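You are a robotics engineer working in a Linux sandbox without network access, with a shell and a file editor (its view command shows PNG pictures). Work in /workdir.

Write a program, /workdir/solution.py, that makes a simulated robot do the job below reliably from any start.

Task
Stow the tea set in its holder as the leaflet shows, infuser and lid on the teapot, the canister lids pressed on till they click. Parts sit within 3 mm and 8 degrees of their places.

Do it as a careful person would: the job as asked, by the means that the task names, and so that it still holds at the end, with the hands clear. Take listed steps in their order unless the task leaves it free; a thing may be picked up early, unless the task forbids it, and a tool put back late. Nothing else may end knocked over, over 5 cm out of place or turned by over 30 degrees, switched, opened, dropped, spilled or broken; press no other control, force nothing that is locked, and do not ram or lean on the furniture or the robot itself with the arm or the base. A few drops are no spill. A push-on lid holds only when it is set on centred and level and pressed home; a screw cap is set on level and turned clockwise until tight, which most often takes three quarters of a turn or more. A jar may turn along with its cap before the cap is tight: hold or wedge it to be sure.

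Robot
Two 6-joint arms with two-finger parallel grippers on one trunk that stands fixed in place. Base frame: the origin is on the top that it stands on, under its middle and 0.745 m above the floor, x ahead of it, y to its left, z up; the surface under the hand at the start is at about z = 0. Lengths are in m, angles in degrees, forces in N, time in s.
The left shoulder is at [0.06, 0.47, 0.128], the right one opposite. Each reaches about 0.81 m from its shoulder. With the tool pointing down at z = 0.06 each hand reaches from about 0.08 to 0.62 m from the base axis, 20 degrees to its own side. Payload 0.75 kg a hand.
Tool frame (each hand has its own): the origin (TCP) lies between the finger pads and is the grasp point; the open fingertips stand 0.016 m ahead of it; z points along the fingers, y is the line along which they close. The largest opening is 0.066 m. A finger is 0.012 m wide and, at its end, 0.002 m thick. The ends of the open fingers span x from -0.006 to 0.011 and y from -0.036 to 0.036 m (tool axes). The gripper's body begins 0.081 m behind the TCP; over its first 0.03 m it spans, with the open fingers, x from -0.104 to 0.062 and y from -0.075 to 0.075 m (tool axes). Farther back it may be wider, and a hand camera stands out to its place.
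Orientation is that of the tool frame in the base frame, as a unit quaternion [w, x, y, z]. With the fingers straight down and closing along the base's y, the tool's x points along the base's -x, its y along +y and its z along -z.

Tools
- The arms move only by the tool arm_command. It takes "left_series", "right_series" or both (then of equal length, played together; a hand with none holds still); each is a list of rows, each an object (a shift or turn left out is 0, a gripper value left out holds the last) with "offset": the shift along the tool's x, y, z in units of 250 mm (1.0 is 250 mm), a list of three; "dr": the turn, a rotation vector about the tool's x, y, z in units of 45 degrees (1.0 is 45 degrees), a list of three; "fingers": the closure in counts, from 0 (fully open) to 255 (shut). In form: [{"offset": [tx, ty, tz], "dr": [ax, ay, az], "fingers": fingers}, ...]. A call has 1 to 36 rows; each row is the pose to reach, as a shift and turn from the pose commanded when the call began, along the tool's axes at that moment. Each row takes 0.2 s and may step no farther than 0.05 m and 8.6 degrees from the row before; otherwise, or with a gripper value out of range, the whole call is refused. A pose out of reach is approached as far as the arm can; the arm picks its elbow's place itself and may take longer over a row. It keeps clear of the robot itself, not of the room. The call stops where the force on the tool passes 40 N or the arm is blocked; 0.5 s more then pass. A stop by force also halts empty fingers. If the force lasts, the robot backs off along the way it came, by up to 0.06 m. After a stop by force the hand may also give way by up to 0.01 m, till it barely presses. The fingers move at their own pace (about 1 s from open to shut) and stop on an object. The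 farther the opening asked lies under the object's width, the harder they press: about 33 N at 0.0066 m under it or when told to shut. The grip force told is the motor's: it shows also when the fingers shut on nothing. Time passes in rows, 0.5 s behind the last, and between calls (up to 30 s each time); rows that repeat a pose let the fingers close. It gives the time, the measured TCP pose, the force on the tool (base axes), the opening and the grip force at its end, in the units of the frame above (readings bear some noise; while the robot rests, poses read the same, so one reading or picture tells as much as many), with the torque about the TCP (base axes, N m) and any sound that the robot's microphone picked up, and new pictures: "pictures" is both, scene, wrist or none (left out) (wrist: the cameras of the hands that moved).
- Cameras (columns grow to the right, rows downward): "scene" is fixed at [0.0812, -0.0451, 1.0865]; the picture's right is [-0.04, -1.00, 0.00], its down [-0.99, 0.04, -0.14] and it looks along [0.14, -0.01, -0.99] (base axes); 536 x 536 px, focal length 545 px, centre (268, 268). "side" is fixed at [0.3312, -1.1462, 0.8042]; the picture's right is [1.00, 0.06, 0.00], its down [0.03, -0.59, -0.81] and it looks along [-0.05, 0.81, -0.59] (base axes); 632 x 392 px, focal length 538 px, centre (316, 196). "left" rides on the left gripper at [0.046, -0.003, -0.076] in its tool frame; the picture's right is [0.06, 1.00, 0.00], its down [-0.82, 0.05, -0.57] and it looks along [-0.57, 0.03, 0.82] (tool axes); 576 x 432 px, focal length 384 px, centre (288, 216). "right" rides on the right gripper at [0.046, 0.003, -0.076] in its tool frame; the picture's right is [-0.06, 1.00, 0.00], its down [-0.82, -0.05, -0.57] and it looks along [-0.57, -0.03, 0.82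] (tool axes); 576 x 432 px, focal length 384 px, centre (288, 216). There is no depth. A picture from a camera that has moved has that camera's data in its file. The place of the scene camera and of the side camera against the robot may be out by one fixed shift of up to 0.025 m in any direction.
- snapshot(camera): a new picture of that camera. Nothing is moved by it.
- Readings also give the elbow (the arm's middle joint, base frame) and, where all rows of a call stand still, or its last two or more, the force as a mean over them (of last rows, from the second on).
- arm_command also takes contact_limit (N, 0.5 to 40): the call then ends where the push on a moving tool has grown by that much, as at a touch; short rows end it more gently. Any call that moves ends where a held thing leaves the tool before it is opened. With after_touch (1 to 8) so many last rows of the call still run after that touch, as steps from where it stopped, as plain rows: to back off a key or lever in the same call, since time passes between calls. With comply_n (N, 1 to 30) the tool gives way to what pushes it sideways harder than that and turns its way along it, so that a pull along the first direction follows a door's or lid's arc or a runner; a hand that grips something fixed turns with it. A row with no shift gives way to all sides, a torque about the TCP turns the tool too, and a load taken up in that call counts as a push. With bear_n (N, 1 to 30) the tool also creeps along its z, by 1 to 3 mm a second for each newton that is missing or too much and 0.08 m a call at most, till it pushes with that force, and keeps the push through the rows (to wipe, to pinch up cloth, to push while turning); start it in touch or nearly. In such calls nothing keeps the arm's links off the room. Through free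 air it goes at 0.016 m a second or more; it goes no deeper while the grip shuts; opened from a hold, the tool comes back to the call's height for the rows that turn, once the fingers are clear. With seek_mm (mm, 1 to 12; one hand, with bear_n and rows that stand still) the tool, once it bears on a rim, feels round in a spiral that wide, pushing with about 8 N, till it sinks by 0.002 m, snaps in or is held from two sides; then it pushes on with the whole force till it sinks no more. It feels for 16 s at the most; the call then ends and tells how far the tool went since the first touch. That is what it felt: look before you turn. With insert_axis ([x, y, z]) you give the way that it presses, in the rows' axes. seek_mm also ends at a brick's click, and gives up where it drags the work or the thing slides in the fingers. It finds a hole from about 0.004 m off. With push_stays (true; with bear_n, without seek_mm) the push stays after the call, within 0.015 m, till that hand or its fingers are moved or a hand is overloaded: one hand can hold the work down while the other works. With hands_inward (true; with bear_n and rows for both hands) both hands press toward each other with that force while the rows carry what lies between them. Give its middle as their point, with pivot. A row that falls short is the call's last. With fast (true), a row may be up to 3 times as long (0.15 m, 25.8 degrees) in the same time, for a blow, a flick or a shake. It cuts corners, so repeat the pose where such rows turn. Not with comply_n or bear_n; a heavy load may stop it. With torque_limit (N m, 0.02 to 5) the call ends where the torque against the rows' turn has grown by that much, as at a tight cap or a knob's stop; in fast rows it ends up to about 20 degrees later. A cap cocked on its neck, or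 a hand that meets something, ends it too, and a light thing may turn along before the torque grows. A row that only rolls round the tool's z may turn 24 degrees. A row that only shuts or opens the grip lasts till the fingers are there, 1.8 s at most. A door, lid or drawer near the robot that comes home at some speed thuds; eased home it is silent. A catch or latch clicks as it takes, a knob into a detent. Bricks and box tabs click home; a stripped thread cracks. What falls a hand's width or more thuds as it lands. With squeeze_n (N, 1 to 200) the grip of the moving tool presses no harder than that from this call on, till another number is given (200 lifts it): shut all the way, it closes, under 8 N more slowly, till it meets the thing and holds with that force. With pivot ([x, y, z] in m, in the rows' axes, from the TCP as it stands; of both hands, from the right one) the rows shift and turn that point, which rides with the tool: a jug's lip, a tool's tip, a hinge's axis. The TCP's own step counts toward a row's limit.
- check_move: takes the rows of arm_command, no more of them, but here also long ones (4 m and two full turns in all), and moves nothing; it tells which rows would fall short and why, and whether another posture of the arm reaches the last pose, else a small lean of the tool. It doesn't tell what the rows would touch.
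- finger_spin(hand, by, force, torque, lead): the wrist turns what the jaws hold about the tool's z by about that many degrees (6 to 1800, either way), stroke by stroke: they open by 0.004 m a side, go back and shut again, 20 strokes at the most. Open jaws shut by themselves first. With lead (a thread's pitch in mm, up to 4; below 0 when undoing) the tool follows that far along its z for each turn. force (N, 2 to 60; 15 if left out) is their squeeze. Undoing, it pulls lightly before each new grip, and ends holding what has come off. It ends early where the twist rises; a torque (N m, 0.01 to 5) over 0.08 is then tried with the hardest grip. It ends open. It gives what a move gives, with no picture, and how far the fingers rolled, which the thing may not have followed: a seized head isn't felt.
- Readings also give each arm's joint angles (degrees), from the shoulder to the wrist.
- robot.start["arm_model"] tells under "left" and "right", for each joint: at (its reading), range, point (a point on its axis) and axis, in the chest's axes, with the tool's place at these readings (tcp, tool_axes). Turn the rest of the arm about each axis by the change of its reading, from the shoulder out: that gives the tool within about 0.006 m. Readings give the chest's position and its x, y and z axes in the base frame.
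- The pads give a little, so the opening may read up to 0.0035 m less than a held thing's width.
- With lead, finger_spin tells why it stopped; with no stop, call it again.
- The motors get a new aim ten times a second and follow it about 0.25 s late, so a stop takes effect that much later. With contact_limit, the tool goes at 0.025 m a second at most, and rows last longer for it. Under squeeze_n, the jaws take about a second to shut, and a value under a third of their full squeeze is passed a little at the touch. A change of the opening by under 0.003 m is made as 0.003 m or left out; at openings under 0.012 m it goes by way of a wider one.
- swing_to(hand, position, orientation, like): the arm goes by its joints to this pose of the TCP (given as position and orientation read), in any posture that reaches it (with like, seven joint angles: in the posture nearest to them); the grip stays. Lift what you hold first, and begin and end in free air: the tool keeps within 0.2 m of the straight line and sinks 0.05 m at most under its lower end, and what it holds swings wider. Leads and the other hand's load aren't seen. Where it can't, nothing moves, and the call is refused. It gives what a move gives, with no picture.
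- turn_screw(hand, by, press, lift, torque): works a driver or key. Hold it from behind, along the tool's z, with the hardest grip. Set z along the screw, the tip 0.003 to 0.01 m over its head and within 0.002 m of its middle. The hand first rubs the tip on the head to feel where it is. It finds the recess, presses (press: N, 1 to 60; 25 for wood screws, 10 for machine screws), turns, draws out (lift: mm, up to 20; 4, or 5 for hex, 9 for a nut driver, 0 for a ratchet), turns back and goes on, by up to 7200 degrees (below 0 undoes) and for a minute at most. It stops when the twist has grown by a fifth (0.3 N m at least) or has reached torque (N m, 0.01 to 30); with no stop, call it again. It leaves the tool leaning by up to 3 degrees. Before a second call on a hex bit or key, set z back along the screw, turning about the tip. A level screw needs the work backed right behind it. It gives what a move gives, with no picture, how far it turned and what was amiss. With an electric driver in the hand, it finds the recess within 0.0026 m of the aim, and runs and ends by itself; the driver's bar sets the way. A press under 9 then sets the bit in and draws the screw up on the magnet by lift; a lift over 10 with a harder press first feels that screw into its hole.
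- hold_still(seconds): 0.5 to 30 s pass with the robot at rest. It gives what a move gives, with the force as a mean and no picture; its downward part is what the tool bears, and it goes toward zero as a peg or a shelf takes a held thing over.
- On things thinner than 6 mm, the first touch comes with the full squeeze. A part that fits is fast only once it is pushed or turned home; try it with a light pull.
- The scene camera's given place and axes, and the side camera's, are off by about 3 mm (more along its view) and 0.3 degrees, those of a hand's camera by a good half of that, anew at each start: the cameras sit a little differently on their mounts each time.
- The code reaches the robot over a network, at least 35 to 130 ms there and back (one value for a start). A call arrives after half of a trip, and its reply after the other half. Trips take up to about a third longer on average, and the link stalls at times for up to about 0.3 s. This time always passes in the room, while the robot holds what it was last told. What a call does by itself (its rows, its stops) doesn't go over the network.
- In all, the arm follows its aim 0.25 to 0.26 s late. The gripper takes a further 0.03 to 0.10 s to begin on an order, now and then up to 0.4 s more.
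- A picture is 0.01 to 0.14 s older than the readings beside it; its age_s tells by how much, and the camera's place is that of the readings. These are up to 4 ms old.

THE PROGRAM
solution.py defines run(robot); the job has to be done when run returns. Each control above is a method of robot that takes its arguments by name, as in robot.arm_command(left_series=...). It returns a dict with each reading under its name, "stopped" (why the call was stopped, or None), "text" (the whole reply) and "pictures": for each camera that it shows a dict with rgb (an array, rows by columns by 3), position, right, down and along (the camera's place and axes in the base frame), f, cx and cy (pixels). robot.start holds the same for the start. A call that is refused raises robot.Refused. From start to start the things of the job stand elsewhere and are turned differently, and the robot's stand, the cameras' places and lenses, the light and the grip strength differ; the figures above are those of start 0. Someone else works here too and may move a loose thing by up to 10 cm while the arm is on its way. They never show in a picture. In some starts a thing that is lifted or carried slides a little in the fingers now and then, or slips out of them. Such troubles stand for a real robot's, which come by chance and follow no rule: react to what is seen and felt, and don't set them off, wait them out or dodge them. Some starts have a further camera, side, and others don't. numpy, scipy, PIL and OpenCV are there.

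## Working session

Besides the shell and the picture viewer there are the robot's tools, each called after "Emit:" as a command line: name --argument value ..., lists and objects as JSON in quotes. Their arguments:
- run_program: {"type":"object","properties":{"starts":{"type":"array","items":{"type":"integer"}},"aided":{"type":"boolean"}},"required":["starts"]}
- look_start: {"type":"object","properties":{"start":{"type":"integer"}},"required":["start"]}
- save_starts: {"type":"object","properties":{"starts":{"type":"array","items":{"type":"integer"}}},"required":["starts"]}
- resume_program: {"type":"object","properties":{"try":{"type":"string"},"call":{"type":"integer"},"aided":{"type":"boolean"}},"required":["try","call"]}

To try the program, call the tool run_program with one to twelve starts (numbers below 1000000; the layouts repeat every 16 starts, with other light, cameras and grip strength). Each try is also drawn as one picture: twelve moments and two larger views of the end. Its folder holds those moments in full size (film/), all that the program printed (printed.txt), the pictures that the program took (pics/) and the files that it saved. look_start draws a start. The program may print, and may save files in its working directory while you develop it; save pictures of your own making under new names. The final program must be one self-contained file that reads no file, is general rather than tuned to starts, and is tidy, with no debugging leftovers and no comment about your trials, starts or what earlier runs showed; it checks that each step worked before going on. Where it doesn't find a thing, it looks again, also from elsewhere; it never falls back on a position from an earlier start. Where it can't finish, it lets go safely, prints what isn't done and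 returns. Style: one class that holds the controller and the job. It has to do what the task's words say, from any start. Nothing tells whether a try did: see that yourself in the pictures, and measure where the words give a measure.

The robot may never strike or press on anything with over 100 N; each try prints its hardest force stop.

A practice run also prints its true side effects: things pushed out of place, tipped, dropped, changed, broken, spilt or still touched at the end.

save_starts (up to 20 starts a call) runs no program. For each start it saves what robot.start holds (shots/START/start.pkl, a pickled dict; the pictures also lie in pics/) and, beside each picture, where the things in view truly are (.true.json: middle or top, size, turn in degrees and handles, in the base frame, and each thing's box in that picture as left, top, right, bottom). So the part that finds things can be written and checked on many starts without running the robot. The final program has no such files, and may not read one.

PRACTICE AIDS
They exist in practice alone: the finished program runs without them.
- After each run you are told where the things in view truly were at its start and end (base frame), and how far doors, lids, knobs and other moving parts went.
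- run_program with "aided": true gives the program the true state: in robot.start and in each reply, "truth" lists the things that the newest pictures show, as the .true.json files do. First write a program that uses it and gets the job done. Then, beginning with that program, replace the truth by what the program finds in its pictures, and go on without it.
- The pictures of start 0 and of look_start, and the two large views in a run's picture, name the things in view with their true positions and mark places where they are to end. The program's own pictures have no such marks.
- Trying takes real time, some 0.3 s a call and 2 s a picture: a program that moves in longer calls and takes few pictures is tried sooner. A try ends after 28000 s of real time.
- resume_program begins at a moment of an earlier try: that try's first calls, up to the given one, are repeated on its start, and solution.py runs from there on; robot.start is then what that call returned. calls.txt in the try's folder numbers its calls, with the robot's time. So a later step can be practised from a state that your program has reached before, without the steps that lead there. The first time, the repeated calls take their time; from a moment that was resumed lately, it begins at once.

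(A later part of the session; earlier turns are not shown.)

```bash
cd /workdir; cat src/g_class.py
```

```text
# ------------------------------------------------------------------------------ controller, job

class Setback(Exception):
    """A step did not go as planned; the job looks again and goes on."""


class NoWay(Setback):
    """A move was not begun, as no clear way was found."""


class Lost(Setback):
    """A thing was not found anywhere."""


class TeaSetStower:
    """Drives the two arms and does the job."""

    def __init__(self, robot):
        self.robot = robot
        self.arms = {hand: Record(hand=hand, side=np.zeros(6), error=np.zeros(len(ERROR_SPREAD)), sights=[], rests=[],
                                  friction=FRICTION, bias=np.zeros(6), offset=np.zeros(6), droop=np.ones(6), in_step=False,
                                  opening=FULL_OPENING, held=None, grip=None, parked=False) for hand in HANDS}
        self.things = []
        self.holder = standing(0.36, 0)
        self.leaflet, self.leaflet_half = standing(0.50, 0), 0.35
        self.left_wall = NEAREST_LEFT_WALL
        self.calibrated = self.clicked = False
        self.last_seen = {}
        self.note(robot.start)
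        for arm in self.arms.values():
            arm.aim = arm.read
            arm.mount = inv(arm.read) @ camera_pose(robot.start["pictures"][arm.hand])

    # ---------------------------------------------------------------------------------- moving

    def note(self, reply):
        for arm in self.arms.values():
            w, x, y, z = reply[f"{arm.hand}_orientation"]
            arm.read = frame(reply[f"{arm.hand}_position"], Rotation.from_quat([x, y, z, w]).as_matrix())
            arm.joints = inverse(arm.hand, arm.read)
            arm.width = reply[f"{arm.hand}_grip_width"]
        self.clicked |= any(sound in str(reply.get("heard")) for sound in ("snap", "click"))

    @staticmethod
    def tool(arm):
        return true_tool(arm.hand, arm.joints, arm.error)

    def get_in_step(self, arm):
        """Makes the commanded pose known again, as it is not at the start or after a stop."""
        x, y, z, w = Rotation.from_matrix(arm.read[:3, :3]).as_quat()
        aim = arm.read
        try:
            reply = self.robot.swing_to(hand=arm.hand, position=aim[:3, 3].tolist(), orientation=[w, x, y, z])
        except self.robot.Refused:
            return
        self.note(reply)
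        arm.aim, arm.in_step = (arm.read, False) if reply["stopped"] else (aim, True)

    def play(self, arm, aims, opening=None, **options):
        """Commands the poses one after the other, in as many rows and calls as that takes."""
        poses = [arm.aim]
        for aim in aims:
            last = poses[-1]
            count = int(max(norm(aim[:3, 3] - last[:3, 3]) / 0.049, norm(vector_of(last[:3, :3].T @ aim[:3, :3])) / (8.5 * DEG))) + 1
            poses += [between(last, aim, (n + 1) / count) for n in range(count)]
        fingers = {}
        if opening is not None:
            arm.opening = opening
            fingers = {"fingers": int(np.clip(round(255 * (1 - opening / FULL_OPENING)), 0, 255))}
        for first in range(1, len(poses), 36):
            steps = [inv(arm.aim) @ pose for pose in poses[first:first + 36]]
            rows = [{"offset": (step[:3, 3] / 0.25).tolist(), "dr": (vector_of(step[:3, :3]) / (45 * DEG)).tolist(), **fingers}
                    for step in steps]
            reply = self.robot.arm_command(**{f"{arm.hand}_series": rows}, **options)
            self.note(reply)
            arm.aim = poses[first:first + 36][-1]
            if reply["stopped"] or "out of reach" in reply["text"]:
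                arm.aim, arm.in_step = arm.read, False
                raise Setback(f"the {arm.hand} arm was stopped: {reply['stopped'] or 'out of reach'}")
        return reply

    def drive(self, arm, path, afresh=False, opening=None):
        """Leads the joints along a path. Each aim runs ahead by the joint's friction and makes up for its sag.

        A short move goes on from the present aim, so that a joint that need not move stays as it is.
        """
        def lead(joints):
            return arm.side * arm.friction - arm.droop * sag(arm.hand, joints)

        shown = inverse(arm.hand, arm.aim) - arm.joints - lead(arm.joints)
        arm.offset = -arm.bias if afresh else arm.offset + TRUST * (shown - arm.offset)
        aims, last = [], arm.joints
        for joints in path:
            step = np.where(abs(joints - last) > 0.02 * DEG, joints - last, 0)
            arm.side, last = np.clip(arm.side + BRISKNESS * step / arm.friction, -1, 1), last + step
            aims.append(forward(arm.hand, joints + lead(joints) + arm.offset))
        moved = (abs(path[-1] - arm.joints) > 1.5 * DEG) & (abs(arm.side) == 1)
        arm.parked = False
        self.play(arm, aims + aims[-1:], opening)
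        if afresh and arm.in_step and not arm.held:
            self.learn_friction(arm, moved)

    @staticmethod
    def learn_friction(arm, moved):
        """Fits each joint's friction, sag and bias to where it has come to rest so far."""
        arm.rests.append(np.c_[arm.joints - inverse(arm.hand, arm.aim), -arm.side * FRICTION, sag(arm.hand, arm.joints),
                               np.full(6, 0.1 * DEG)] * moved[:, None] / (0.15 * DEG))
        usual, weight = np.array([1, 1, 0]), np.diag([1 / 0.3 ** 2, 1 / 0.3 ** 2, 1])
        friction, arm.droop, bias = np.transpose([
            np.linalg.solve(rest[:, 1:].T @ rest[:, 1:] + weight, rest[:, 1:].T @ rest[:, 0] + weight @ usual)
            for rest in np.swapaxes(arm.rests, 0, 1)])
        arm.friction, arm.bias = friction * FRICTION, bias * 0.1 * DEG

    def glide(self, arm, *poses, stride=0.02, opening=None):
        """A short move in straight lines."""
        ways = [straight(a, b, stride) for a, b in zip((self.tool(arm),) + poses, poses)]
        path = [true_joints(arm.hand, pose, arm.error) for way in ways for pose in way]
        if np.any(path < JOINT_RANGE[:, 0] - 5 * DEG) or np.any(path > JOINT_RANGE[:, 1] + 4 * DEG):
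            raise Setback(f"the {arm.hand} arm cannot reach that far")
        self.drive(arm, path, opening=opening)

    def set_fingers(self, arm, opening):
        return self.play(arm, [arm.aim], opening)

    def room(self, *without):
        without += tuple(arm.held for arm in self.arms.values())
        posts = [posts_of(thing) for thing in self.things if thing not in without]
        return Record(posts=np.vstack([ROBOT_POSTS] + posts), holder=self.holder, leaflet=self.leaflet,
                      leaflet_half=self.leaflet_half, left_wall=self.left_wall)

    def travel(self, arm, goal, opening=None):
        """Takes the hand to a pose in free air by the lowest way that keeps clear of everything."""
        for other in self.arms.values():
            if other is not arm and not other.parked and self.calibrated:
                self.park(other)
        if not arm.in_step:
            self.get_in_step(arm)
        room, start = self.room(), self.tool(arm)
        load = carried(arm.grip, KINDS[arm.held.kind].shape.hull) if arm.held else None
        width = arm.width if opening is None else max(arm.width, opening)

        def room_at(pose):
            joints = true_joints(arm.hand, pose, arm.error)
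            margin = np.minimum(joints - JOINT_RANGE[:, 0], JOINT_RANGE[:, 1] - joints).min()
            return -1 if margin < -4 * DEG else hand_clearance(room, arm.hand, pose, joints, width, load)

        wanted = min(0.014, room_at(start) - MM, room_at(goal) - MM)
        lowest = min(start[2, 3], goal[2, 3])
        best = Record(room=-1)
        for lift, pull in itertools.product((0, 0.02, 0.04, 0.07, 0.1, 0.14, 0.19), (0, 0.05, -0.05, 0.11, None)):
            up, over = (raised(pose, max(lowest + lift - pose[2, 3], 0)) for pose in (start, goal))
            across = by_joints(arm.hand, up, over) if pull is None else swing(arm.hand, up, over, pull)
            poses = straight(start, up) * int(up[2, 3] > start[2, 3]) + across + straight(over, goal) * int(over[2, 3] > goal[2, 3])
            least = np.inf
            for pose, previous in zip(poses, [start] + poses):
                for probe in (between(previous, pose, 0.5), pose):
                    spare = min(0.014 - wanted, 0.3 * min(apart(probe, start), apart(probe, goal)))
                    least = min(least, room_at(probe) - spare)
                if least <= best.room:
                    break
            if least > best.room:
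                best = Record(room=least, poses=poses)
            if least >= wanted:
                break
        if best.room < max(min(wanted, 0) - 0.006, -0.03):
            raise NoWay(f"the {arm.hand} arm finds no clear way")
        self.drive(arm, [true_joints(arm.hand, pose, arm.error) for pose in best.poses], afresh=True, opening=opening)

    def park(self, arm):
        inward = -np.sign(SHOULDER[arm.hand][1]) * 6 * DEG
        arm.parked = True
        try:
            self.travel(arm, frame(SHOULDER[arm.hand] + about_z(inward) @ (0.33, 0, 0.16), pointing_down(inward)))
        except Setback:
            arm.parked = False
            raise
        arm.parked = True

    # ---------------------------------------------------------------------------------- looking

    def look(self, arm):
        return self.view_of(arm, self.robot.snapshot(camera=arm.hand)["pictures"][arm.hand], self.tool(arm), arm.width)

    @staticmethod
    def view_of(arm, picture, tool, opening):
        """A picture of the hand's camera, with the fingers masked."""
        view = make_view(picture, tool @ arm.mount @ frame(rotation=rotation_of(arm.error[18:])))
        view.tool = tool
        for part in (FINGER_BLADE, FINGER_BASE):
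            for points in on_fingers(part, opening):
                hide(view, carried(tool, points), 4)
        return view

    @staticmethod
    def hide_things(view, things):
        for thing in things:
            hide(view, carried(thing.pose, KINDS[thing.kind].shape.hull), 5)

    def hide_room(self, view):
        """Hides the leaflet with its pictures of the parts, and the robot's mast and feet."""
        across = np.linspace(LEAFLET_CORNERS[:2], LEAFLET_CORNERS[:1:-1], 15)
        hide(view, carried(self.leaflet, np.linspace(across[:, 0], across[:, 1], 15).reshape(-1, 3)), 4)
        for x, y, radius, top in ROBOT_POSTS:
            hide(view, np.vstack([ring_edges(radius - 0.008, z, 12, (x, y))[0] for z in np.linspace(0, min(top, 0.2), 5)]), 0)

    def see_holder(self, view, spread, reach=5):
        """The holder as it appears from here, or None. The things' own outlines are left out."""
        view = masked(view)
        self.hide_things(view, self.things)
        filled = [thing.place for thing in self.things if thing.place]
        fit = fit_edges(view, holder_shape(filled), self.holder, spread, view.tool[:3, 3], reach=reach)
        return fit if fit.support > 0.6 and fit.seen >= 20 else None

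    def find_mount(self, arm, picture):
        """Places the camera against the fingers that it sees."""
        view = make_view(picture, arm.mount)
        fit = fit_edges(view, fingers_shape(arm.width), np.eye(4), (3, 3, 3, 0.2, 0.2, 0.2), arm.mount[:3, 3], reach=5)
        if fit.support > 0.6:
            arm.mount = inv(fit.pose) @ arm.mount
        return fit.support > 0.6

    def calibrate(self, arm):
        """Looks at the holder from several sides and fits the arm's errors to what it sees."""
        def misfit(error):
            rows = [error / ERROR_SPREAD]
            for joints, camera in arm.sights:
                tool, seen = true_tool(arm.hand, joints, error), camera @ inv(arm.mount @ frame(rotation=rotation_of(error[18:])))
                rows += [(tool - seen)[:3, 3] / (0.6 * MM), vector_of(tool[:3, :3] @ seen[:3, :3].T) / (0.12 * DEG)]
            return np.concatenate(rows)

        side = np.sign(SHOULDER[arm.hand][1])
        stands = [(-0.05, 0.07, 0.19, 0, 5), (-0.03, 0.03, 0.15, 45, 15), (-0.06, 0.08, 0.15, -50, -8), (0, -0.02, 0.15, 0, 25),
                  (0.02, 0.09, 0.16, 25, -12), (-0.05, 0.02, 0.14, -35, 18), (-0.04, 0.09, 0.17, 70, 0), (0, 0.05, 0.2, -15, 10),
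                  (-0.02, 0.1, 0.22, 0, 0), (-0.07, 0.05, 0.2, 20, 10)]
        for x, y, z, turn, lean in stands:
            target = carried(self.holder, (x, side * y, HOLDER_TOP))
            heading = np.arctan2(*(target - SHOULDER[arm.hand])[1::-1]) + side * turn * DEG
            sight = pointing_down(heading, (lean + 22) * DEG)[:, 2]
            goal = frame(rotation=pointing_down(heading, lean * DEG))
            goal[:3, 3] = target - sight * (z + 0.07 - HOLDER_TOP) / -sight[2] - goal[:3, :3] @ arm.mount[:3, 3]
            joints = true_joints(arm.hand, goal, arm.error)
            if not in_range(joints) or hand_clearance(self.room(), arm.hand, goal, joints, FULL_OPENING) < 0.012:
                continue
            self.travel(arm, goal)
            view = self.look(arm)
            spread = (17, 17, 6, 3, 3, 3) if not arm.sights else (6, 6, 4, 1.5, 1.5, 1.5)
            fit = self.see_holder(view, spread, reach=20)
            if fit and fit.seen > 110 and fit.support > 0.7:
                arm.sights.append((arm.joints, self.holder @ inv(fit.pose) @ view.pose))
                arm.error = least_squares(misfit, arm.error, x_scale=ERROR_SPREAD).x
            if len(arm.sights) >= 7:
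                break
        if len(arm.sights) < 3:
            raise Setback(f"the {arm.hand} hand's camera does not make out the holder")

    def get_bearings(self):
        """Finds the holder and the leaflet from above, then calibrates both arms on the holder."""
        for arm in self.arms.values():
            self.park(arm)
        picture = self.robot.snapshot(camera="scene")["pictures"]["scene"]
        view = make_view(picture, camera_pose(picture))
        holder = find_holder(view)
        if holder is None:
            raise Setback("the scene camera does not show the holder")
        leaflet = find_leaflet(view, holder)
        self.holder = standing(*holder[:2, 3], 0, yaw_of(holder))
        if leaflet is not None:
            self.leaflet, self.leaflet_half = standing(*leaflet[:2, 3], 0, yaw_of(leaflet)), LEAFLET_HALF
        for arm in self.arms.values():
            arm.sights = []
            self.calibrate(arm)
            self.park(arm)
        shift = np.mean([arm.error[12:14] for arm in self.arms.values()], 0)
        for arm in self.arms.values():
            arm.error[12:14] -= shift
        self.holder[:2, 3] -= shift
        self.leaflet[:2, 3] -= shift
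        self.calibrated = True

    def lookouts(self, cells, height):
        """The poses at this height that the arms can take with ease, and the cells that show from each."""
        room, found = self.room(), []
        for arm in self.arms.values():
            view = self.view_of(arm, self.robot.start["pictures"][arm.hand], np.eye(4), FULL_OPENING)
            mount = view.pose
            for bearing, reach, turn, lean in itertools.product(
                    DEG * np.arange(-120, 121, 15), (0.15, 0.24, 0.33, 0.42, 0.5), DEG * np.array([0, 60, -60]), (-22, -8)):
                pose = frame(SHOULDER[arm.hand] + about_z(bearing) @ (reach, 0, height - SHOULDER[arm.hand][2]),
                             pointing_down(bearing + turn, lean * DEG))
                if pose[0, 3] > -0.05 and abs(pose[1, 3]) < 0.6 and self.effort(arm, room, [pose], FULL_OPENING) < 2:
                    view.pose = pose @ mount
                    found.append(Record(arm=arm, pose=pose, shown=in_full_view(view, cells)))
        return found

    def sweep(self, height, focus=None):
        """Gives pictures from above till they cover the table, first round the focus if there is one."""
        cells = np.array([(x, y, 0) for x in np.arange(-0.03, 0.61, 0.02) for y in np.arange(-0.64, 0.65, 0.02)])
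        cells = cells[clearance(self.room(*self.things), cells + 0.045 * UP) > 0.01]
        worth = np.ones(len(cells)) if focus is None else np.exp(-norm(cells - focus * (1, 1, 0), axis=1) / 0.06)
        lookouts = self.lookouts(cells, height)

        def gain(lookout):
            arm = lookout.arm
            way = norm(inverse(arm.hand, lookout.pose) - arm.joints)
            return worth[lookout.shown].sum() / (1.5 + way + 2 * arm.parked)

        while lookouts := [lookout for lookout in lookouts if np.count_nonzero(worth[lookout.shown]) > 2]:
            best = max(lookouts, key=gain)
            lookouts = [lookout for lookout in lookouts if lookout is not best]
            try:
                self.travel(best.arm, best.pose, FULL_OPENING)
            except NoWay:
                continue
            view = self.look(best.arm)
            yield view
            worth[in_full_view(view, cells)] = 0

    def loose_things(self, kind=None):
        return [thing for thing in self.things if not thing.place and kind in (None, thing.kind)]

    def forget(self, thing):
        self.last_seen[thing.kind] = thing.pose[:3, 3]
        self.things.remove(thing)

    def take_stock(self, view):
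        """Brings the list of loose things up to date with what the picture shows of the table."""
        view = masked(view)
        self.hide_room(view)
        self.hide_things(view, [thing for thing in self.things if thing.place])
        hide(view, carried(self.holder, HOLDER_CORNERS), 2)
        spotted = [thing for thing in spot_things(view) if clearance(self.room(*self.things), thing.pose[None, :3, 3])[0] > 0]
        for thing in self.loose_things():
            twin = next((new for new in spotted if apart(new.pose, thing.pose) < 0.022), None)
            if twin:
                spotted.remove(twin)
                if twin.evidence > thing.evidence or twin.kind == thing.kind and apart(twin.pose, thing.pose) > 0.008:
                    thing.kind, thing.pose, thing.evidence = twin.kind, twin.pose, twin.evidence
            elif in_full_view(view, thing.pose[None, :3, 3])[0] and share_in_sight(view, thing) == 1:
                if fit_edges(view, KINDS[thing.kind].shape, thing.pose, (3, 3, 2, 1, 1, 3), restarts=3).support < 0.35:
                    self.forget(thing)
        self.things += spotted
        self.trace("stock", view, spotted)

    def missing(self):
        return Counter(spot.kind for spot in PLACES.values()) - Counter(thing.kind for thing in self.things)

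    def survey(self):
        for view in self.sweep(0.23):
            self.take_stock(view)
            if not self.missing():
                break
        leftmost = max([thing.pose[1, 3] for thing in self.things], default=0)
        self.left_wall = max(self.left_wall, leftmost + WALL_BEYOND_THINGS)
```

```bash
cd /workdir; cat src/h_handling.py src/i_job.py src/z_run.py; cat dev/devcls.py dev/x_all.py
```

```text
    # --------------------------------------------------------------------------------- planning

    def effort(self, arm, room, poses, opening):
        """How awkward the worst of the poses is for the arm; infinite where it cannot take one."""
        postures = [true_joints(arm.hand, pose, arm.error) for pose in poses]
        if not all(map(in_range, postures)):
            return np.inf
        gap = min(hand_clearance(room, arm.hand, pose, joints, opening) for pose, joints in zip(poses, postures))
        _, _, elbow, forearm, pitch, roll = postures[0] / DEG
        return (np.inf if gap < 1.5 * MM else (max(0.014 - gap, 0) / 0.004) ** 2 + (roll / 100) ** 2 + (forearm / 50) ** 2
                + (max(55 - elbow, 0) / 18) ** 2 + (max(40 - pitch, 0) / 12) ** 2)

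    def beneath(self, pose):
        """The placed things that a thing with this pose rests on."""
        return [thing for thing in self.things if thing.place and apart(thing.pose, pose) < 0.012]

    def plan(self, thing, start, goal, depth):
        """The easiest grip with which one hand takes the thing from the start to the goal."""
        kind = KINDS[thing.kind]
        rooms = [self.room(thing, *self.beneath(pose)) for pose in (start, goal)]
        best = Record(effort=np.inf)
        for lean, arm in itertools.product(LEANS + STEEP_LEANS * bool(tilt_of(start) > 20 * DEG), self.arms.values()):
            effort = (lean / 14) ** 2
            if effort >= best.effort:
                continue
            grips = [grip_on(kind, turn * DEG, lean * DEG) for turn in kind.turns or range(0, 360, 15)]
            taking = np.array([self.effort(arm, rooms[0], [start @ grip, start @ look_at(kind, grip)], wide(kind))
                               for grip in grips])
            if effort + taking.min() >= best.effort:
                continue
            leaving = np.array([self.effort(arm, rooms[1], [goal @ grip, raised(goal @ grip, depth + HOVER),
                                                            goal @ look_at(kind, grip)], loose(kind)) for grip in grips])
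            first, last = (np.argmin(taking + leaving),) * 2 if kind.turns else (taking.argmin(), leaving.argmin())
            effort += taking[first] + leaving[last]
            if effort < best.effort:
                best = Record(effort=effort, arm=arm, grip=grips[first], goal=goal @ grips[last] @ inv(grips[first]), aside=False)
        return best

    def free_spots(self, thing, near):
        """Upright poses on the table with room all round for the thing, the best first."""
        kind, room = KINDS[thing.kind], self.room(thing)
        spots = np.array([(x, y, 0) for x in np.arange(0.1, 0.5, 0.015) for y in np.arange(-0.42, 0.43, 0.015)])
        gaps = clearance(room, spots + 0.005 * UP) - norm(kind.shape.hull[:, :2], axis=1).max()
        cost = norm(spots - near * (1, 1, 0), axis=1) / 0.1 + (np.maximum(0.04 - gaps, 0) / 0.015) ** 2
        cost[gaps < 0.008] = np.inf
        while np.isfinite(cost.min()):
            spot = spots[cost.argmin()]
            cost[norm(spots - spot, axis=1) < 0.05] = np.inf
            yield from (standing(*spot, turn * DEG) for turn in (range(0, 360, 60) if kind.turns else (0,)))

    def route(self, thing, name):
        """The plan that takes the thing to its place, or first to a spot from which that is easier."""
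        seat, depth = self.seat_of(name), PLACES[name].depth
        best = self.plan(thing, thing.pose, seat, depth) if tilt_of(thing.pose) < 20 * DEG else Record(effort=np.inf)
        detour = 4
        for spot in itertools.islice(self.free_spots(thing, np.array([0.17, 0, 0])), 30):
            if best.effort < 2 * detour:
                break
            onward = self.plan(thing, spot, seat, depth)
            if onward.effort + detour < best.effort:
                plan = self.plan(thing, thing.pose, spot, 0)
                plan.effort, plan.aside = plan.effort + onward.effort + detour, True
                best = min(best, plan, key=lambda plan: plan.effort)
        if not np.isfinite(best.effort):
            raise Setback(f"no hand can take the {thing.kind} to its place")
        return best

    def seat_of(self, name):
        spot = PLACES[name]
        return (self.thing_at(spot.on).pose if spot.on else self.holder) @ spot.pose

    def thing_at(self, name):
        return next((thing for thing in self.things if thing.place == name), None)

    # --------------------------------------------------------------------------------- handling

    def see_thing(self, view, thing, guess, spread, pivot=None):
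        """The thing's pose as it appears from here, or None."""
        kind = KINDS[thing.kind]
        spread = spread if kind.turns else (*spread[:5], 0)
        fit = fit_edges(view, kind.shape, guess, spread, pivot, reach=5, restarts=12)
        self.trace("thing", view, kind.shape, fit, guess)
        return fit.pose if fit.support > 0.42 and fit.seen >= 25 else None

    def see_again(self, arm, thing, leeway):
        """Looks at a loose thing and takes over its pose; where it has gone, it is forgotten."""
        view, kind = self.look(arm), KINDS[thing.kind]
        on_table = tilt_of(thing.pose) < 3 * DEG and thing.pose[2, 3] < 0.006
        tilt = 0.4 if on_table else leeway
        pose = self.see_thing(view, thing, thing.pose, (leeway, leeway, leeway / (3 if on_table else 1), tilt, tilt, leeway))
        if pose is not None and thing.kind == "pitcher" and leeway > 3:
            pose = fit_any_turn(view, thing.kind, pose, (1, 1, 0.5, 0.2, 0.2)).pose
        if pose is None or on_table and kind.shape in (CANISTER, CANISTER_LID) and is_gold(view, kind, pose) != (kind.colour == "gold"):
            self.forget(thing)
            self.take_stock(view)
            raise Setback(f"the {thing.kind} is not where it was")
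        change, thing.pose = inv(thing.pose) @ pose, pose
        if norm(vector_of(change[:3, :3])) > 15 * DEG:
            raise Setback(f"the {thing.kind} is turned otherwise than it seemed")
        return view

    def pick(self, arm, thing, grip):
        """Looks at the thing from close by, grips it and lifts it."""
        kind = KINDS[thing.kind]
        self.travel(arm, thing.pose @ look_at(kind, grip), FULL_OPENING)
        self.see_again(arm, thing, 6)
        above = backed_off(kind, grip, 0.012)
        self.glide(arm, thing.pose @ above, opening=wide(kind))
        self.see_again(arm, thing, 2)
        self.steer(arm, PAD, carried(thing.pose @ above, PAD), MM)
        for stage in (between(above, grip, min(0.019 / norm((grip - above)[:3, 3]), 0.8)), grip):
            self.glide(arm, thing.pose @ stage, stride=0.012)
            if (inv(thing.pose @ stage) @ self.tool(arm))[2, 3] < -0.006:
                self.glide(arm, thing.pose @ look_at(kind, grip))
                raise Setback(f"the fingers met something on their way to the {thing.kind}")
        self.set_fingers(arm, 0)
        self.trace("gripped", arm, thing, grip)
        if abs(arm.width - kind.width) > 0.006:
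            self.set_fingers(arm, wide(kind))
            self.glide(arm, thing.pose @ look_at(kind, grip))
            raise Setback(f"the fingers missed the {thing.kind}")
        arm.held, arm.grip = thing, inv(self.tool(arm)) @ thing.pose
        arm.grip[1, 3] -= carried(arm.grip, (0, 0, kind.tip))[1]
        self.glide(arm, raised(self.tool(arm), 0.025 if thing.pose[2, 3] < 0.006 else 0.045))

    def steer(self, arm, point, target, tolerance):
        """Rolls the forearm till a point of the tool is abreast of the target; the waist is too coarse for that."""
        roll = np.eye(6)[3]
        for round_ in range(6):
            across = about_z(arm.joints[0])[:, 1]
            here, beside = (carried(true_tool(arm.hand, arm.joints + turn * roll, arm.error), point) for turn in (0, DEG))
            miss, effect = (target - here) @ across, (beside - here) @ across
            self.trace("steer", np.r_[about_z(-arm.joints[0]) @ (here - target), 0, 0, 0])
            if abs(miss) < tolerance * (1 + round_ / 5):
                return
            if abs(miss) > 3.5 * MM or abs(effect) < MM:
                self.glide(arm, frame(miss * across) @ self.tool(arm))
            else:
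                self.drive(arm, [arm.joints + 0.7 * DEG * roll * miss / effect])

    def lower(self, arm, point, *targets):
        """Takes a point of the tool to the targets within the arm's upright plane, so that it stays abreast."""
        tool, across = self.tool(arm), about_z(arm.joints[0])[:, 1]
        shifts = [target - carried(tool, point) for target in targets]
        self.glide(arm, *[frame(shift - across * (shift @ across)) @ tool for shift in shifts], stride=0.006)

    def see_held(self, arm, view):
        """Measures how the thing sits in the fingers, where it may have slid."""
        thing, guess, pad = arm.held, view.tool @ arm.grip, carried(view.tool, PAD)
        poses = (self.see_thing(view, thing, guess, spread, pad) for spread in ((2, 2, 2, 3, 3, 2), (5, 5, 6, 9, 9, 6)))
        pose = next((pose for pose in poses if pose is not None), None)
        if pose is None:
            raise Setback(f"the {thing.kind} does not sit in the fingers as it did")
        thing.pose, arm.grip = pose, inv(view.tool) @ pose

    def sight(self, arm, seat, here):
        """Measures the held thing again, and gives the seat as this arm sees it, else as it last did."""
        view = self.look(arm)
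        self.see_held(arm, view)
        fit = self.see_holder(view, (2, 2, 1.2, 0.25, 0.25, 0.35))
        self.trace("holder", view, fit, seat)
        return fit.pose @ inv(self.holder) @ seat if fit else here

    def insert(self, arm, seat, depth):
        """Lines the held thing up over its seat and lowers it in. Gives the seat as this arm sees it."""
        self.travel(arm, raised(seat, depth + HOVER) @ inv(arm.grip))
        here = seat
        for _ in range(4):
            here = self.sight(arm, seat, here)
            self.glide(arm, raised(here, depth + 0.007) @ inv(arm.grip), stride=0.008)
            here = self.sight(arm, seat, here)
            foot = arm.grip[:3, 3]
            self.steer(arm, foot, here[:3, 3], 0.35 * MM)
            for levels in ((depth + 0.002, depth - 0.005), (-0.002,)):
                self.lower(arm, foot, *[here[:3, 3] + level * UP for level in levels])
                gap = (inv(here) @ self.tool(arm) @ arm.grip)[2, 3]
                self.trace("lowered", arm, here, levels[-1])
            if gap < 0.003:
                return here
            self.glide(arm, raised(self.tool(arm), depth + HOVER - gap))
        raise Setback(f"the {arm.held.kind} does not go into its place")

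    def press(self, arm, point, target, depths):
        """Bears down by steps till the click is heard, then takes the load off."""
        for depth in depths:
            if not self.clicked:
                self.lower(arm, point, target - depth * MM * UP)
                self.trace("pressed", arm, depth)
        self.drive(arm, [arm.joints], afresh=True)

    def release(self, arm):
        thing, kind, grip = arm.held, KINDS[arm.held.kind], inv(arm.grip)
        thing.pose, arm.held = self.tool(arm) @ arm.grip, None
        self.set_fingers(arm, loose(kind))
        self.glide(arm, thing.pose @ backed_off(kind, grip, 0.008), stride=0.012)
        self.glide(arm, thing.pose @ look_at(kind, grip), opening=FULL_OPENING)

    def set_down(self, arm, spot):
        """Stands the held thing on the table."""
        thing = arm.held
        self.travel(arm, raised(spot, HOVER) @ inv(arm.grip))
        self.see_held(arm, self.look(arm))
        self.glide(arm, raised(spot, 0.007) @ inv(arm.grip), stride=0.008)
        self.lower(arm, arm.grip[:3, 3], spot[:3, 3] - 0.002 * UP)
        self.release(arm)
        thing.pose = standing(*thing.pose[:2, 3], 0, yaw_of(thing.pose))
        self.see_again(arm, thing, 3)

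    def check_seated(self, arm, thing, name):
        """Looks at a thing that was just let go. It counts as placed only where it sits right."""
        view, seat = self.look(arm), self.seat_of(name)
        fit = self.see_holder(view, (2, 2, 1.2, 0.25, 0.25, 0.35))
        self.trace("holder", view, fit, seat)
        pose = self.see_thing(view, thing, thing.pose, (2, 2, 2.5, 2.5, 2.5, 3))
        if pose is None:
            self.forget(thing)
            raise Setback(f"the {thing.kind} did not stay in its place")
        thing.pose = self.holder @ inv(fit.pose) @ pose if fit else pose
        miss = inv(seat) @ thing.pose
        self.trace("seated", name, miss)
        if (norm(miss[:2, 3]) > 0.0027 or abs(miss[2, 3]) > 0.003 or tilt_of(miss) > 6 * DEG
                or KINDS[thing.kind].turns and abs(yaw_of(miss)) > 6 * DEG):
            raise Setback(f"the {thing.kind} does not sit right")
        thing.pose = standing(*thing.pose[:2, 3], seat[2, 3], yaw_of(thing.pose))

    def put(self, arm, name, seat):
        """Puts the held thing in its place; a canister's lid is pressed on."""
        thing, self.clicked = arm.held, False
        snaps = KINDS[thing.kind].shape is CANISTER_LID
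        here = self.insert(arm, seat, PLACES[name].depth)
        if snaps:
            self.press(arm, arm.grip[:3, 3], here[:3, 3], (4, 6, 8))
        grip = inv(arm.grip)
        self.release(arm)
        self.check_seated(arm, thing, name)
        if snaps and not self.clicked:
            top = carried(here, CANISTER_LID.height * UP)
            self.glide(arm, frame(top + 0.01 * UP - (here @ grip)[:3, :3] @ FINGERTIP, (here @ grip)[:3, :3]), opening=0)
            self.set_fingers(arm, 0)
            self.steer(arm, FINGERTIP, top, MM)
            self.press(arm, FINGERTIP, top, (3, 6, 9, 12, 15))
            self.glide(arm, here @ look_at(KINDS[thing.kind], grip), opening=FULL_OPENING)
            if not self.clicked:
                raise Setback(f"the {thing.kind} did not click")
        thing.place = name

    # -------------------------------------------------------------------------------------- job

    def find(self, kind):
        """A loose thing of this kind; if none is known, the cameras search the table."""
        for height in (0.2, 0.25, 0.16):
            views = self.sweep(height, self.last_seen.get(kind))
            while not self.loose_things(kind) and (view := next(views, None)):
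                self.take_stock(view)
        if not self.loose_things(kind):
            raise Lost(f"the {kind} is nowhere to be seen")
        return max(self.loose_things(kind), key=lambda thing: thing.pose[1, 3])

    def recover(self):
        """After a setback: gets the arms in step, stands down what is still held and lifts the hands."""
        for arm in self.arms.values():
            if not arm.in_step:
                self.get_in_step(arm)
            if arm.held:
                self.set_fingers(arm, 0)
                arm.held.pose = self.tool(arm) @ arm.grip
                if arm.width < 0.4 * KINDS[arm.held.kind].width:
                    self.forget(arm.held)
                    arm.held = None
            if not arm.parked:
                self.glide(arm, raised(self.tool(arm), np.clip(0.13 - self.tool(arm)[2, 3], 0.005, 0.06)))
            if arm.held:
                self.set_down(arm, self.spot_for_held(arm))

    def spot_for_held(self, arm):
        kind, room, grip = KINDS[arm.held.kind], self.room(), inv(arm.grip)
        for spot in self.free_spots(arm.held, SHOULDER[arm.hand] * (0, 0.5, 0) + (0.25, 0, 0)):
            turned = [spot @ standing(0, 0, 0, turn * DEG) for turn in range(0, 360, 20)]
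            efforts = [self.effort(arm, room, [pose @ grip, pose @ look_at(kind, grip)], loose(kind)) for pose in turned]
            if min(efforts) < 6:
                return turned[np.argmin(efforts)]
        raise Setback(f"there is no room to set the {arm.held.kind} down")

    def stow(self, name):
        """Takes one part to its place, trying again after setbacks."""
        troubled = False
        for _ in range(10):
            try:
                if troubled:
                    self.recover()
                troubled = False
                thing = self.find(PLACES[name].kind)
                plan = self.route(thing, name)
                self.trace("plan", name, thing, plan)
                self.pick(plan.arm, thing, plan.grip)
                if plan.aside:
                    self.set_down(plan.arm, plan.goal)
                else:
                    return self.put(plan.arm, name, plan.goal)
            except Lost as lost:
                return print(lost)
            except Setback as setback:
                self.trace("setback", setback)
                troubled = True

    def run(self):
        for arm in self.arms.values():
            self.find_mount(arm, self.robot.start["pictures"][arm.hand])
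        self.get_bearings()
        self.survey()
        for name, spot in PLACES.items():
            if not spot.on or self.thing_at(spot.on):
                self.stow(name)
        for arm in self.arms.values():
            self.park(arm)
        undone = [name for name in PLACES if not self.thing_at(name)]
        print("Not done: " + ", ".join(undone) if undone else "The tea set is stowed.")

    def trace(self, *what):
        pass


def run(robot):
    TeaSetStower(robot).run()

import pickle, time, traceback, os
from PIL import Image
np.set_printoptions(linewidth=200, suppress=True, precision=2)
def say(*a):
    with open('dbg.txt', 'a') as f: print(*a, file=f)
def d6(T, point=(0,0,0)): return np.r_[(carried(T, point) - point) * 1e3, vector_of(T[:3, :3]) / DEG].round(2)
class Spy:
    def __init__(s, robot): s.r = robot; s.start = robot.start; s.Refused = robot.Refused; s.log = [('start', {}, robot.start)]; s.truth = robot.start.get('truth'); s.t = 0; s.n = 0
    def __getattr__(s, name):
        def call(**kw):
            r = getattr(s.r, name)(**kw); s.n += 1; s.t = r.get('time', s.t)
            s.log.append((name, kw, {k: v for k, v in r.items() if k != 'pictures'}))
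            if r.get('truth') is not None: s.truth = r['truth']
            s.last = r
            extra = [l for l in r['text'].split('\n') if not l.startswith(('time', 'left_', 'right_', 'chest', 'left joints allow', 'right joints allow', 'stops so far')) and l.strip()]
            if name != 'snapshot' and extra: say('   #', s.n, name, ' | '.join(extra)[:400])
            return r
        return call
def draw(view,shape,pose,im=None,col=(255,0,0)):
    if im is None:
        im=np.clip((view.rgb/255.)**0.7*290,0,255).astype(np.uint8).copy(); im[(view.hidden>0)&(np.indices(view.hidden.shape).sum(0)%7==0)]=(120,0,120)
    px,n,_=outline_in(view,shape,pose,pose[:3,3]); s=in_sight(view,px)
    for p,ok in zip(px,s):
        if ok: cv2.circle(im,tuple(np.round((p-0.5)*16).astype(int)),14,col,-1,cv2.LINE_AA,4)
    return im
NAMES = {'clay teapot': 'teapot', 'tea infuser': 'infuser', 'tea pitcher': 'pitcher', 'black tea canister': 'black canister', 'gold tea canister': 'gold canister', 'pair of tea tongs': 'tongs'}
class Dev(TeaSetStower):
    def __init__(s, robot):
        s.views = {}; super().__init__(Spy(robot)); os.makedirs('dv', exist_ok=True)
    def look(s, arm):
        v = super().look(arm); v.n = s.robot.n; v.hand = arm.hand; v.width = arm.width; v.raw = s.robot.last['pictures'][arm.hand]['rgb']; v.im = None
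        s.views[v.n] = dict(pose=v.pose, tool=v.tool, width=v.width, rgb=v.raw, hand=arm.hand, held=arm.held and arm.held.kind, grip=arm.grip, holder=s.holder, leaflet=s.leaflet, truth=s.robot.truth, things=[(t.kind,t.pose,t.place) for t in s.things])
        return v
    def keep(s, v): Image.fromarray(v.im).save(f'dv/{v.n:04d}.jpg', quality=88)
    def trace(s, what, *a):
        pre = f'{s.robot.n:4d} {s.robot.t:6.1f}'
        if what == 'thing':
            v, shape, fit, guess = a; v.im = draw(v, shape, fit.pose, v.im); s.keep(v)
            say(pre, 'thing sup %.2f n %d' % (fit.support, fit.seen), d6(inv(guess) @ fit.pose), 'tilt %.1f' % (tilt_of(fit.pose) / DEG))
        elif what == 'holder':
            v, fit, seat = a
            if fit:
                m = Record(**{**vars(v), 'hidden': v.hidden.copy()}); s.hide_things(m, s.things)
                v.im = draw(m, holder_shape([t.place for t in s.things if t.place]), fit.pose, v.im, (0, 255, 0)); s.keep(v)
                say(pre, 'holder sup %.2f n %d' % (fit.support, fit.seen), d6(inv(s.holder) @ fit.pose, carried(inv(s.holder), seat[:3, 3])))
            else: say(pre, 'holder None')
        elif what == 'steer': say(pre, 'steer', np.r_[a[0][:3] * 1e3, a[0][3:] / DEG])
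        elif what == 'gripped':
            arm, thing, grip = a; say(pre, 'gripped', thing.kind, 'w %.1f' % (arm.width * 1e3), d6(inv(thing.pose @ grip) @ s.tool(arm)))
        elif what == 'lowered':
            arm, here, level = a; say(pre, 'lowered to %.1f' % (level * 1e3), d6(inv(here) @ s.tool(arm) @ arm.grip), 'F', s.robot.last[arm.hand + '_force'], 'w %.1f' % (arm.width * 1e3))
        elif what == 'stock':
            v, new = a; im = None
            for t in s.loose_things(): im = draw(v, KINDS[t.kind].shape, t.pose, im)
            if im is not None: v.im = im; s.keep(v)
            s.views[v.n]['sweep'] = True
            say(pre, 'stock', v.hand, [(t.kind, *(t.pose[:2, 3] * 1e3).round().astype(int).tolist(), round(t.evidence)) for t in new], 'missing', sum(s.missing().values()))
        elif what == 'plan':
            name, t, p = a; say(pre, '===== PLAN', name, t.pose[:3, 3] * 1e3, p.arm.hand, 'effort %.1f lean %.0f' % (p.effort, np.arccos(-p.grip[2, 2]) / DEG), 'ASIDE %s' % p.goal[:2, 3] if p.aside else '', 'cpu %.0f' % time.process_time())
        elif what == 'seated': say(pre, 'SEATED', a[0], d6(a[1]), 'tilt %.1f' % (tilt_of(a[1]) / DEG))
        elif what == 'pressed': say(pre, 'pressed', a[1], 'F', s.robot.last[a[0].hand + '_force'])
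        elif what == 'setback': say(pre, 'SETBACK', a[0])
        else: say(pre, what, *a)
    def get_bearings(s):
        super().get_bearings()
        say('holder', s.holder[:2, 3] * 1e3, yaw_of(s.holder) / DEG, 'leaflet', s.leaflet[:2, 3], s.leaflet_half)
        for arm in s.arms.values(): say(arm.hand, len(arm.sights), arm.error[:6] / DEG, arm.error[12:15] * 1e3, 'fr', arm.friction / DEG)
    def from_truth(s):
        s.things = []
        for t in s.robot.truth:
            if 'holder' in t['name']: s.holder = standing(*t['centre'][:2], 0, (t['yaw'] + 90) * DEG); continue
            k = NAMES.get(t['name'], t['name']); pose = standing(*t['centre'][:2], 0, t['yaw'] * DEG if KINDS[k].turns else 0)
            s.things.append(Record(kind=k, pose=pose, place=None))
        s.leaflet, s.leaflet_half = standing(0.51, s.holder[1, 3]), 0.25
        s.left_wall = max(NEAREST_LEFT_WALL, max(t.pose[1, 3] for t in s.things) + 0.135)
    def save(s):
        pickle.dump(s.robot.log, open('log.pkl', 'wb')); pickle.dump(s.views, open('views.pkl', 'wb'))

def run(robot):
    s = Dev(robot)
    try: s.run()
    except Exception: say(traceback.format_exc()); print(traceback.format_exc())
    finally: s.save()
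```

View /workdir/runs/019_start13/film.png

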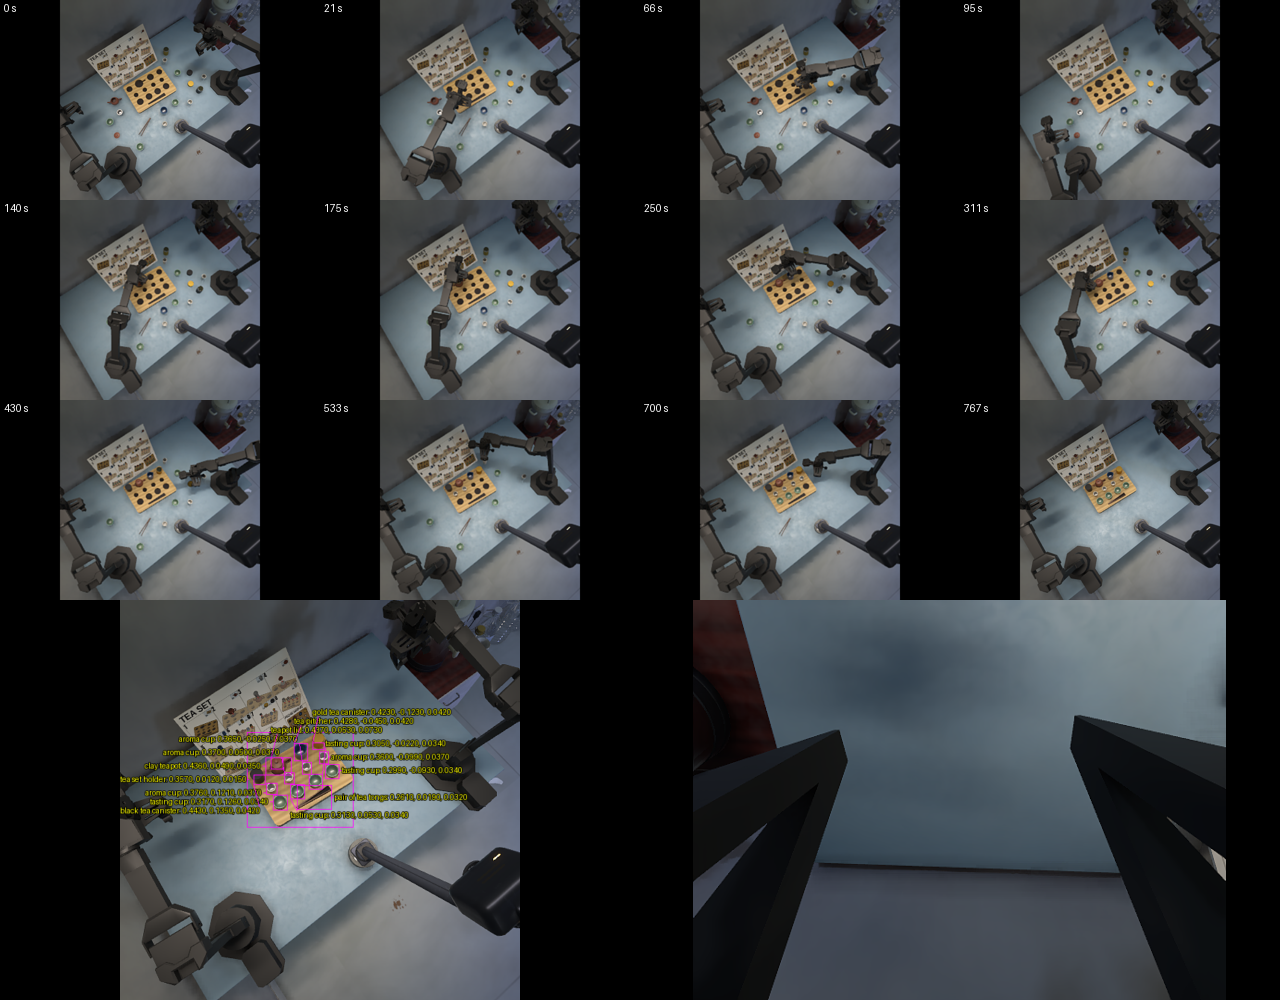

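```bash
cd /workdir/runs/019_start13; grep -E "PLAN|SEATED|SETBACK|#|pressed|holder \[|^left|^right" dbg.txt | cut -c1-200; cat printed.txt | head
```

```text
holder [354.93  12.13] -4.3329946845286615 leaflet [0.51 0.03] 0.21
left 7 [ 0.65 -0.29  0.53 -2.37  0.97 -4.09] [ 2.61  1.23 -0.07] fr [0.23 0.61 0.45 0.23 0.1  0.34]
right 7 [-0.18  0.58  0.09  1.18 -0.72 -0.5 ] [-2.61 -1.23  0.5 ] fr [0.27 0.58 0.43 0.29 0.1  0.46]
  59  117.0 ===== PLAN teapot [430.59 272.14   0.11] left effort 0.5 lean 0  cpu 13
  82  154.2 SEATED teapot [1.45 0.03 1.06 0.15 0.16 0.4 ] tilt 0.2
  82  154.2 ===== PLAN infuser [335.6  286.35   0.14] left effort 0.4 lean 0  cpu 14
 101  182.1 SEATED infuser [ 0.31  0.84  0.42  0.19  0.6  74.73] tilt 0.6
 101  182.1 ===== PLAN teapot lid [219.35 392.3   -0.12] left effort 1.6 lean 10  cpu 14
 121  211.7 SEATED teapot lid [ 0.81  0.22 -0.29 -0.26 -0.3  75.41] tilt 0.4
 121  211.7 ===== PLAN pitcher [160.45  31.84  -0.49] right effort 0.8 lean 0  cpu 15
 140  249.7 SEATED pitcher [-0.24 -0.01  0.14  0.68  0.55 -0.26] tilt 0.9
 140  249.7 ===== PLAN black canister [ 126.55 -275.26   -0.59] right effort 4.1 lean 0 ASIDE [0.17 0.02] cpu 17
 157  279.8 ===== PLAN black canister [174.68  15.74   0.12] left effort 0.1 lean 0  cpu 18
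 177  318.1 SEATED black canister [ 0.64 -1.13 -0.57 -1.48  0.39 14.79] tilt 1.5
 177  318.1 ===== PLAN gold canister [ 530.81 -271.71   -0.28] right effort 0.0 lean 0  cpu 20
 196  351.9 SEATED gold canister [ 0.74  0.99  0.17  0.86 -0.73 30.27] tilt 1.1
 196  351.9 ===== PLAN black lid [ 281.49 -314.14   -0.11] right effort 4.0 lean 0 ASIDE [0.17 0.02] cpu 22
 212  380.8 ===== PLAN black lid [175.65  14.09   0.11] left effort 0.0 lean 0  cpu 23
 230  414.6 pressed 4 F [-2.1, 2.9, 10.7]
   # 231 arm_command heard: snap
 231  416.5 pressed 6 F [-3.6, 3.1, 14.2]
 236  422.6 SEATED black lid [-0.3   0.81  0.3   0.45  0.05 60.08] tilt 0.4
 236  422.6 ===== PLAN gold lid [ 206.4  -261.25   -0.08] right effort 0.0 lean 0  cpu 24
   # 254 arm_command heard: snap
 254  453.5 pressed 4 F [-2.2, -3.5, 11.0]
 259  460.1 SEATED gold lid [ -0.78  -0.37   0.84  -0.54   0.42 -45.28] tilt 0.7
 259  460.1 ===== PLAN aroma cup 0 [82.59 82.65 -0.01] left effort 0.5 lean 10  cpu 26
 278  494.1 SEATED aroma cup 0 [ 0.14 -0.9   0.04 -0.36 -0.25 60.39] tilt 0.4
 278  494.1 ===== PLAN aroma cup 1 [  98.27 -153.88    0.05] right effort 1.4 lean 10  cpu 27
 297  528.9 SEATED aroma cup 1 [ -0.89   1.06   0.29  -0.04   0.09 -45.28] tilt 0.1
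 297  528.9 ===== PLAN aroma cup 2 [ 464.58 -211.97    0.99] right effort 0.2 lean 0  cpu 28
 316  560.2 SEATED aroma cup 2 [  0.5    0.09   0.19   0.62  -1.01 -30.37] tilt 1.2
 316  560.2 ===== PLAN aroma cup 3 [ 185.32 -362.14    0.22] right effort 0.2 lean 0  cpu 29
 336  592.2 SEATED aroma cup 3 [  1.03   0.03   0.34   0.32  -0.33 -29.93] tilt 0.5
 336  592.2 ===== PLAN tasting cup 0 [320.02 376.52   0.15] left effort 0.0 lean 0  cpu 30
 357  625.5 SEATED tasting cup 0 [  0.63  -0.6    0.57  -0.09  -0.03 -15.07] tilt 0.1
 357  625.5 ===== PLAN tasting cup 1 [ 61.22 305.5    0.6 ] left effort 2.1 lean 18  cpu 31
 376  655.7 SEATED tasting cup 1 [ 1.7   0.42  0.93  0.12 -0.11 60.2 ] tilt 0.2
 376  655.7 ===== PLAN tasting cup 2 [159.51 -71.51   0.4 ] left effort 0.1 lean 0  cpu 33
 397  687.0 SEATED tasting cup 2 [ 0.02 -1.09  0.71  0.32 -0.02 45.34] tilt 0.3
 397  687.0 ===== PLAN tasting cup 3 [ 330.49 -229.36   -0.01] right effort 0.2 lean 0  cpu 34
 420  725.1 SEATED tasting cup 3 [-0.09  1.    0.47  0.24  0.09 -0.95] tilt 0.3
 420  725.1 ===== PLAN tongs [151.55 201.56  -0.49] left effort 2.4 lean 0  cpu 35
 440  761.2 SEATED tongs [ 0.31 -0.17  2.76 -0.06 -4.55  0.83] tilt 4.6
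The tea set is stowed.
```

```bash
cd /workdir/runs/019_start13; sed -n '/PLAN teapot \[/,/PLAN teapot lid/p' dbg.txt | cut -c1-170 | head -90
```

```text
  59  117.0 ===== PLAN teapot [430.59 272.14   0.11] left effort 0.5 lean 0  cpu 13
  62  124.5 thing sup 0.76 n 166 [-0.74  0.79  0.53  0.09  0.07 -0.07] tilt 0.1
  64  126.9 thing sup 0.72 n 150 [0.18 0.36 0.07 0.09 0.05 0.14] tilt 0.2
  64  126.9 steer [-0.09  0.07 -0.64  0.    0.    0.  ]
  67  132.5 gripped teapot w 58.8 [ 0.01  0.37  0.3  -0.02  0.32  0.36]
  70  137.7 thing sup 0.80 n 129 [-0.17  0.03 -0.83 -0.03  0.19 -0.14] tilt 0.5
  70  137.7 holder sup 0.89 n 111 [-0.21  0.48  0.24  0.15  0.02  0.1 ]
  72  139.8 thing sup 0.80 n 129 [-0.03 -0.02  0.01 -0.03  0.03  0.07] tilt 0.4
  72  139.8 holder sup 0.85 n 119 [-0.24  0.39  0.15  0.16  0.04 -0.03]
  72  139.8 steer [ 0.2   0.82 20.82  0.    0.    0.  ]
  73  141.2 steer [ 1.04 -0.83 20.    0.    0.    0.  ]
  74  142.2 steer [-0.93 -0.52 18.77  0.    0.    0.  ]
  75  143.3 steer [-0.5   0.69 18.51  0.    0.    0.  ]
  76  144.3 steer [-0.37 -0.07 18.32  0.    0.    0.  ]
  77  146.8 lowered to 13.0 [ 0.72 -0.92 13.24 -0.24  0.39  0.36] F [0.4, -1.0, 0.3] w 58.8
  78  148.8 lowered to -2.0 [1.91 0.24 2.61 0.01 0.12 0.44] F [0.3, -0.3, -0.4] w 58.8
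  82  154.2 holder sup 0.98 n 206 [-0.39  0.34 -0.02  0.1   0.01  0.01]
  82  154.2 thing sup 0.80 n 165 [-0.41 -0.35 -1.71  0.17 -0.02 -0.01] tilt 0.3
  82  154.2 SEATED teapot [1.45 0.03 1.06 0.15 0.16 0.4 ] tilt 0.2
  82  154.2 ===== PLAN infuser [335.6  286.35   0.14] left effort 0.4 lean 0  cpu 14
  84  157.4 thing sup 0.74 n 130 [ 0.5  -0.38  0.25  0.    0.05  0.  ] tilt 0.0
  86  159.5 thing sup 0.81 n 133 [ 0.39 -0.08 -0.09 -0.03  0.01 -0.  ] tilt 0.1
  86  159.5 steer [-0.38 -0.23 -0.22  0.    0.    0.  ]
  89  164.0 gripped infuser w 40.0 [-1.75  0.02 -0.62  0.22  0.04  0.18]
  92  169.0 thing sup 0.84 n 122 [ 0.58 -0.2   0.53  0.27  0.14 -0.  ] tilt 0.4
  92  169.0 holder sup 0.98 n 50 [-0.29 -0.06  0.07 -0.03  0.05  0.01]
  94  171.1 thing sup 0.84 n 123 [-0.    0.05  0.02  0.05 -0.   -0.  ] tilt 0.6
  94  171.1 holder sup 0.98 n 51 [ 0.03 -0.03 -0.44  0.01  0.02 -0.02]
  94  171.1 steer [-0.34 -1.78 29.25  0.    0.    0.  ]
  95  172.4 steer [-0.39  0.25 27.67  0.    0.    0.  ]
  96  174.7 lowered to 23.0 [ 0.9  -0.   25.63  0.52  0.04 -0.09] F [2.3, -2.0, -0.3] w 40.0
  97  177.2 lowered to -2.0 [ 0.78 -0.08  0.6   0.36 -0.19 -0.27] F [1.3, -2.4, 3.1] w 40.0
 101  182.1 holder sup 0.97 n 98 [-0.25  0.31  0.06  0.02  0.08 -0.02]
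 101  182.1 thing sup 0.76 n 131 [-0.24  0.26  0.32  0.11  0.59  0.  ] tilt 0.6
 101  182.1 SEATED infuser [ 0.31  0.84  0.42  0.19  0.6  74.73] tilt 0.6
 101  182.1 ===== PLAN teapot lid [219.35 392.3   -0.12] left effort 1.6 lean 10  cpu 14
```

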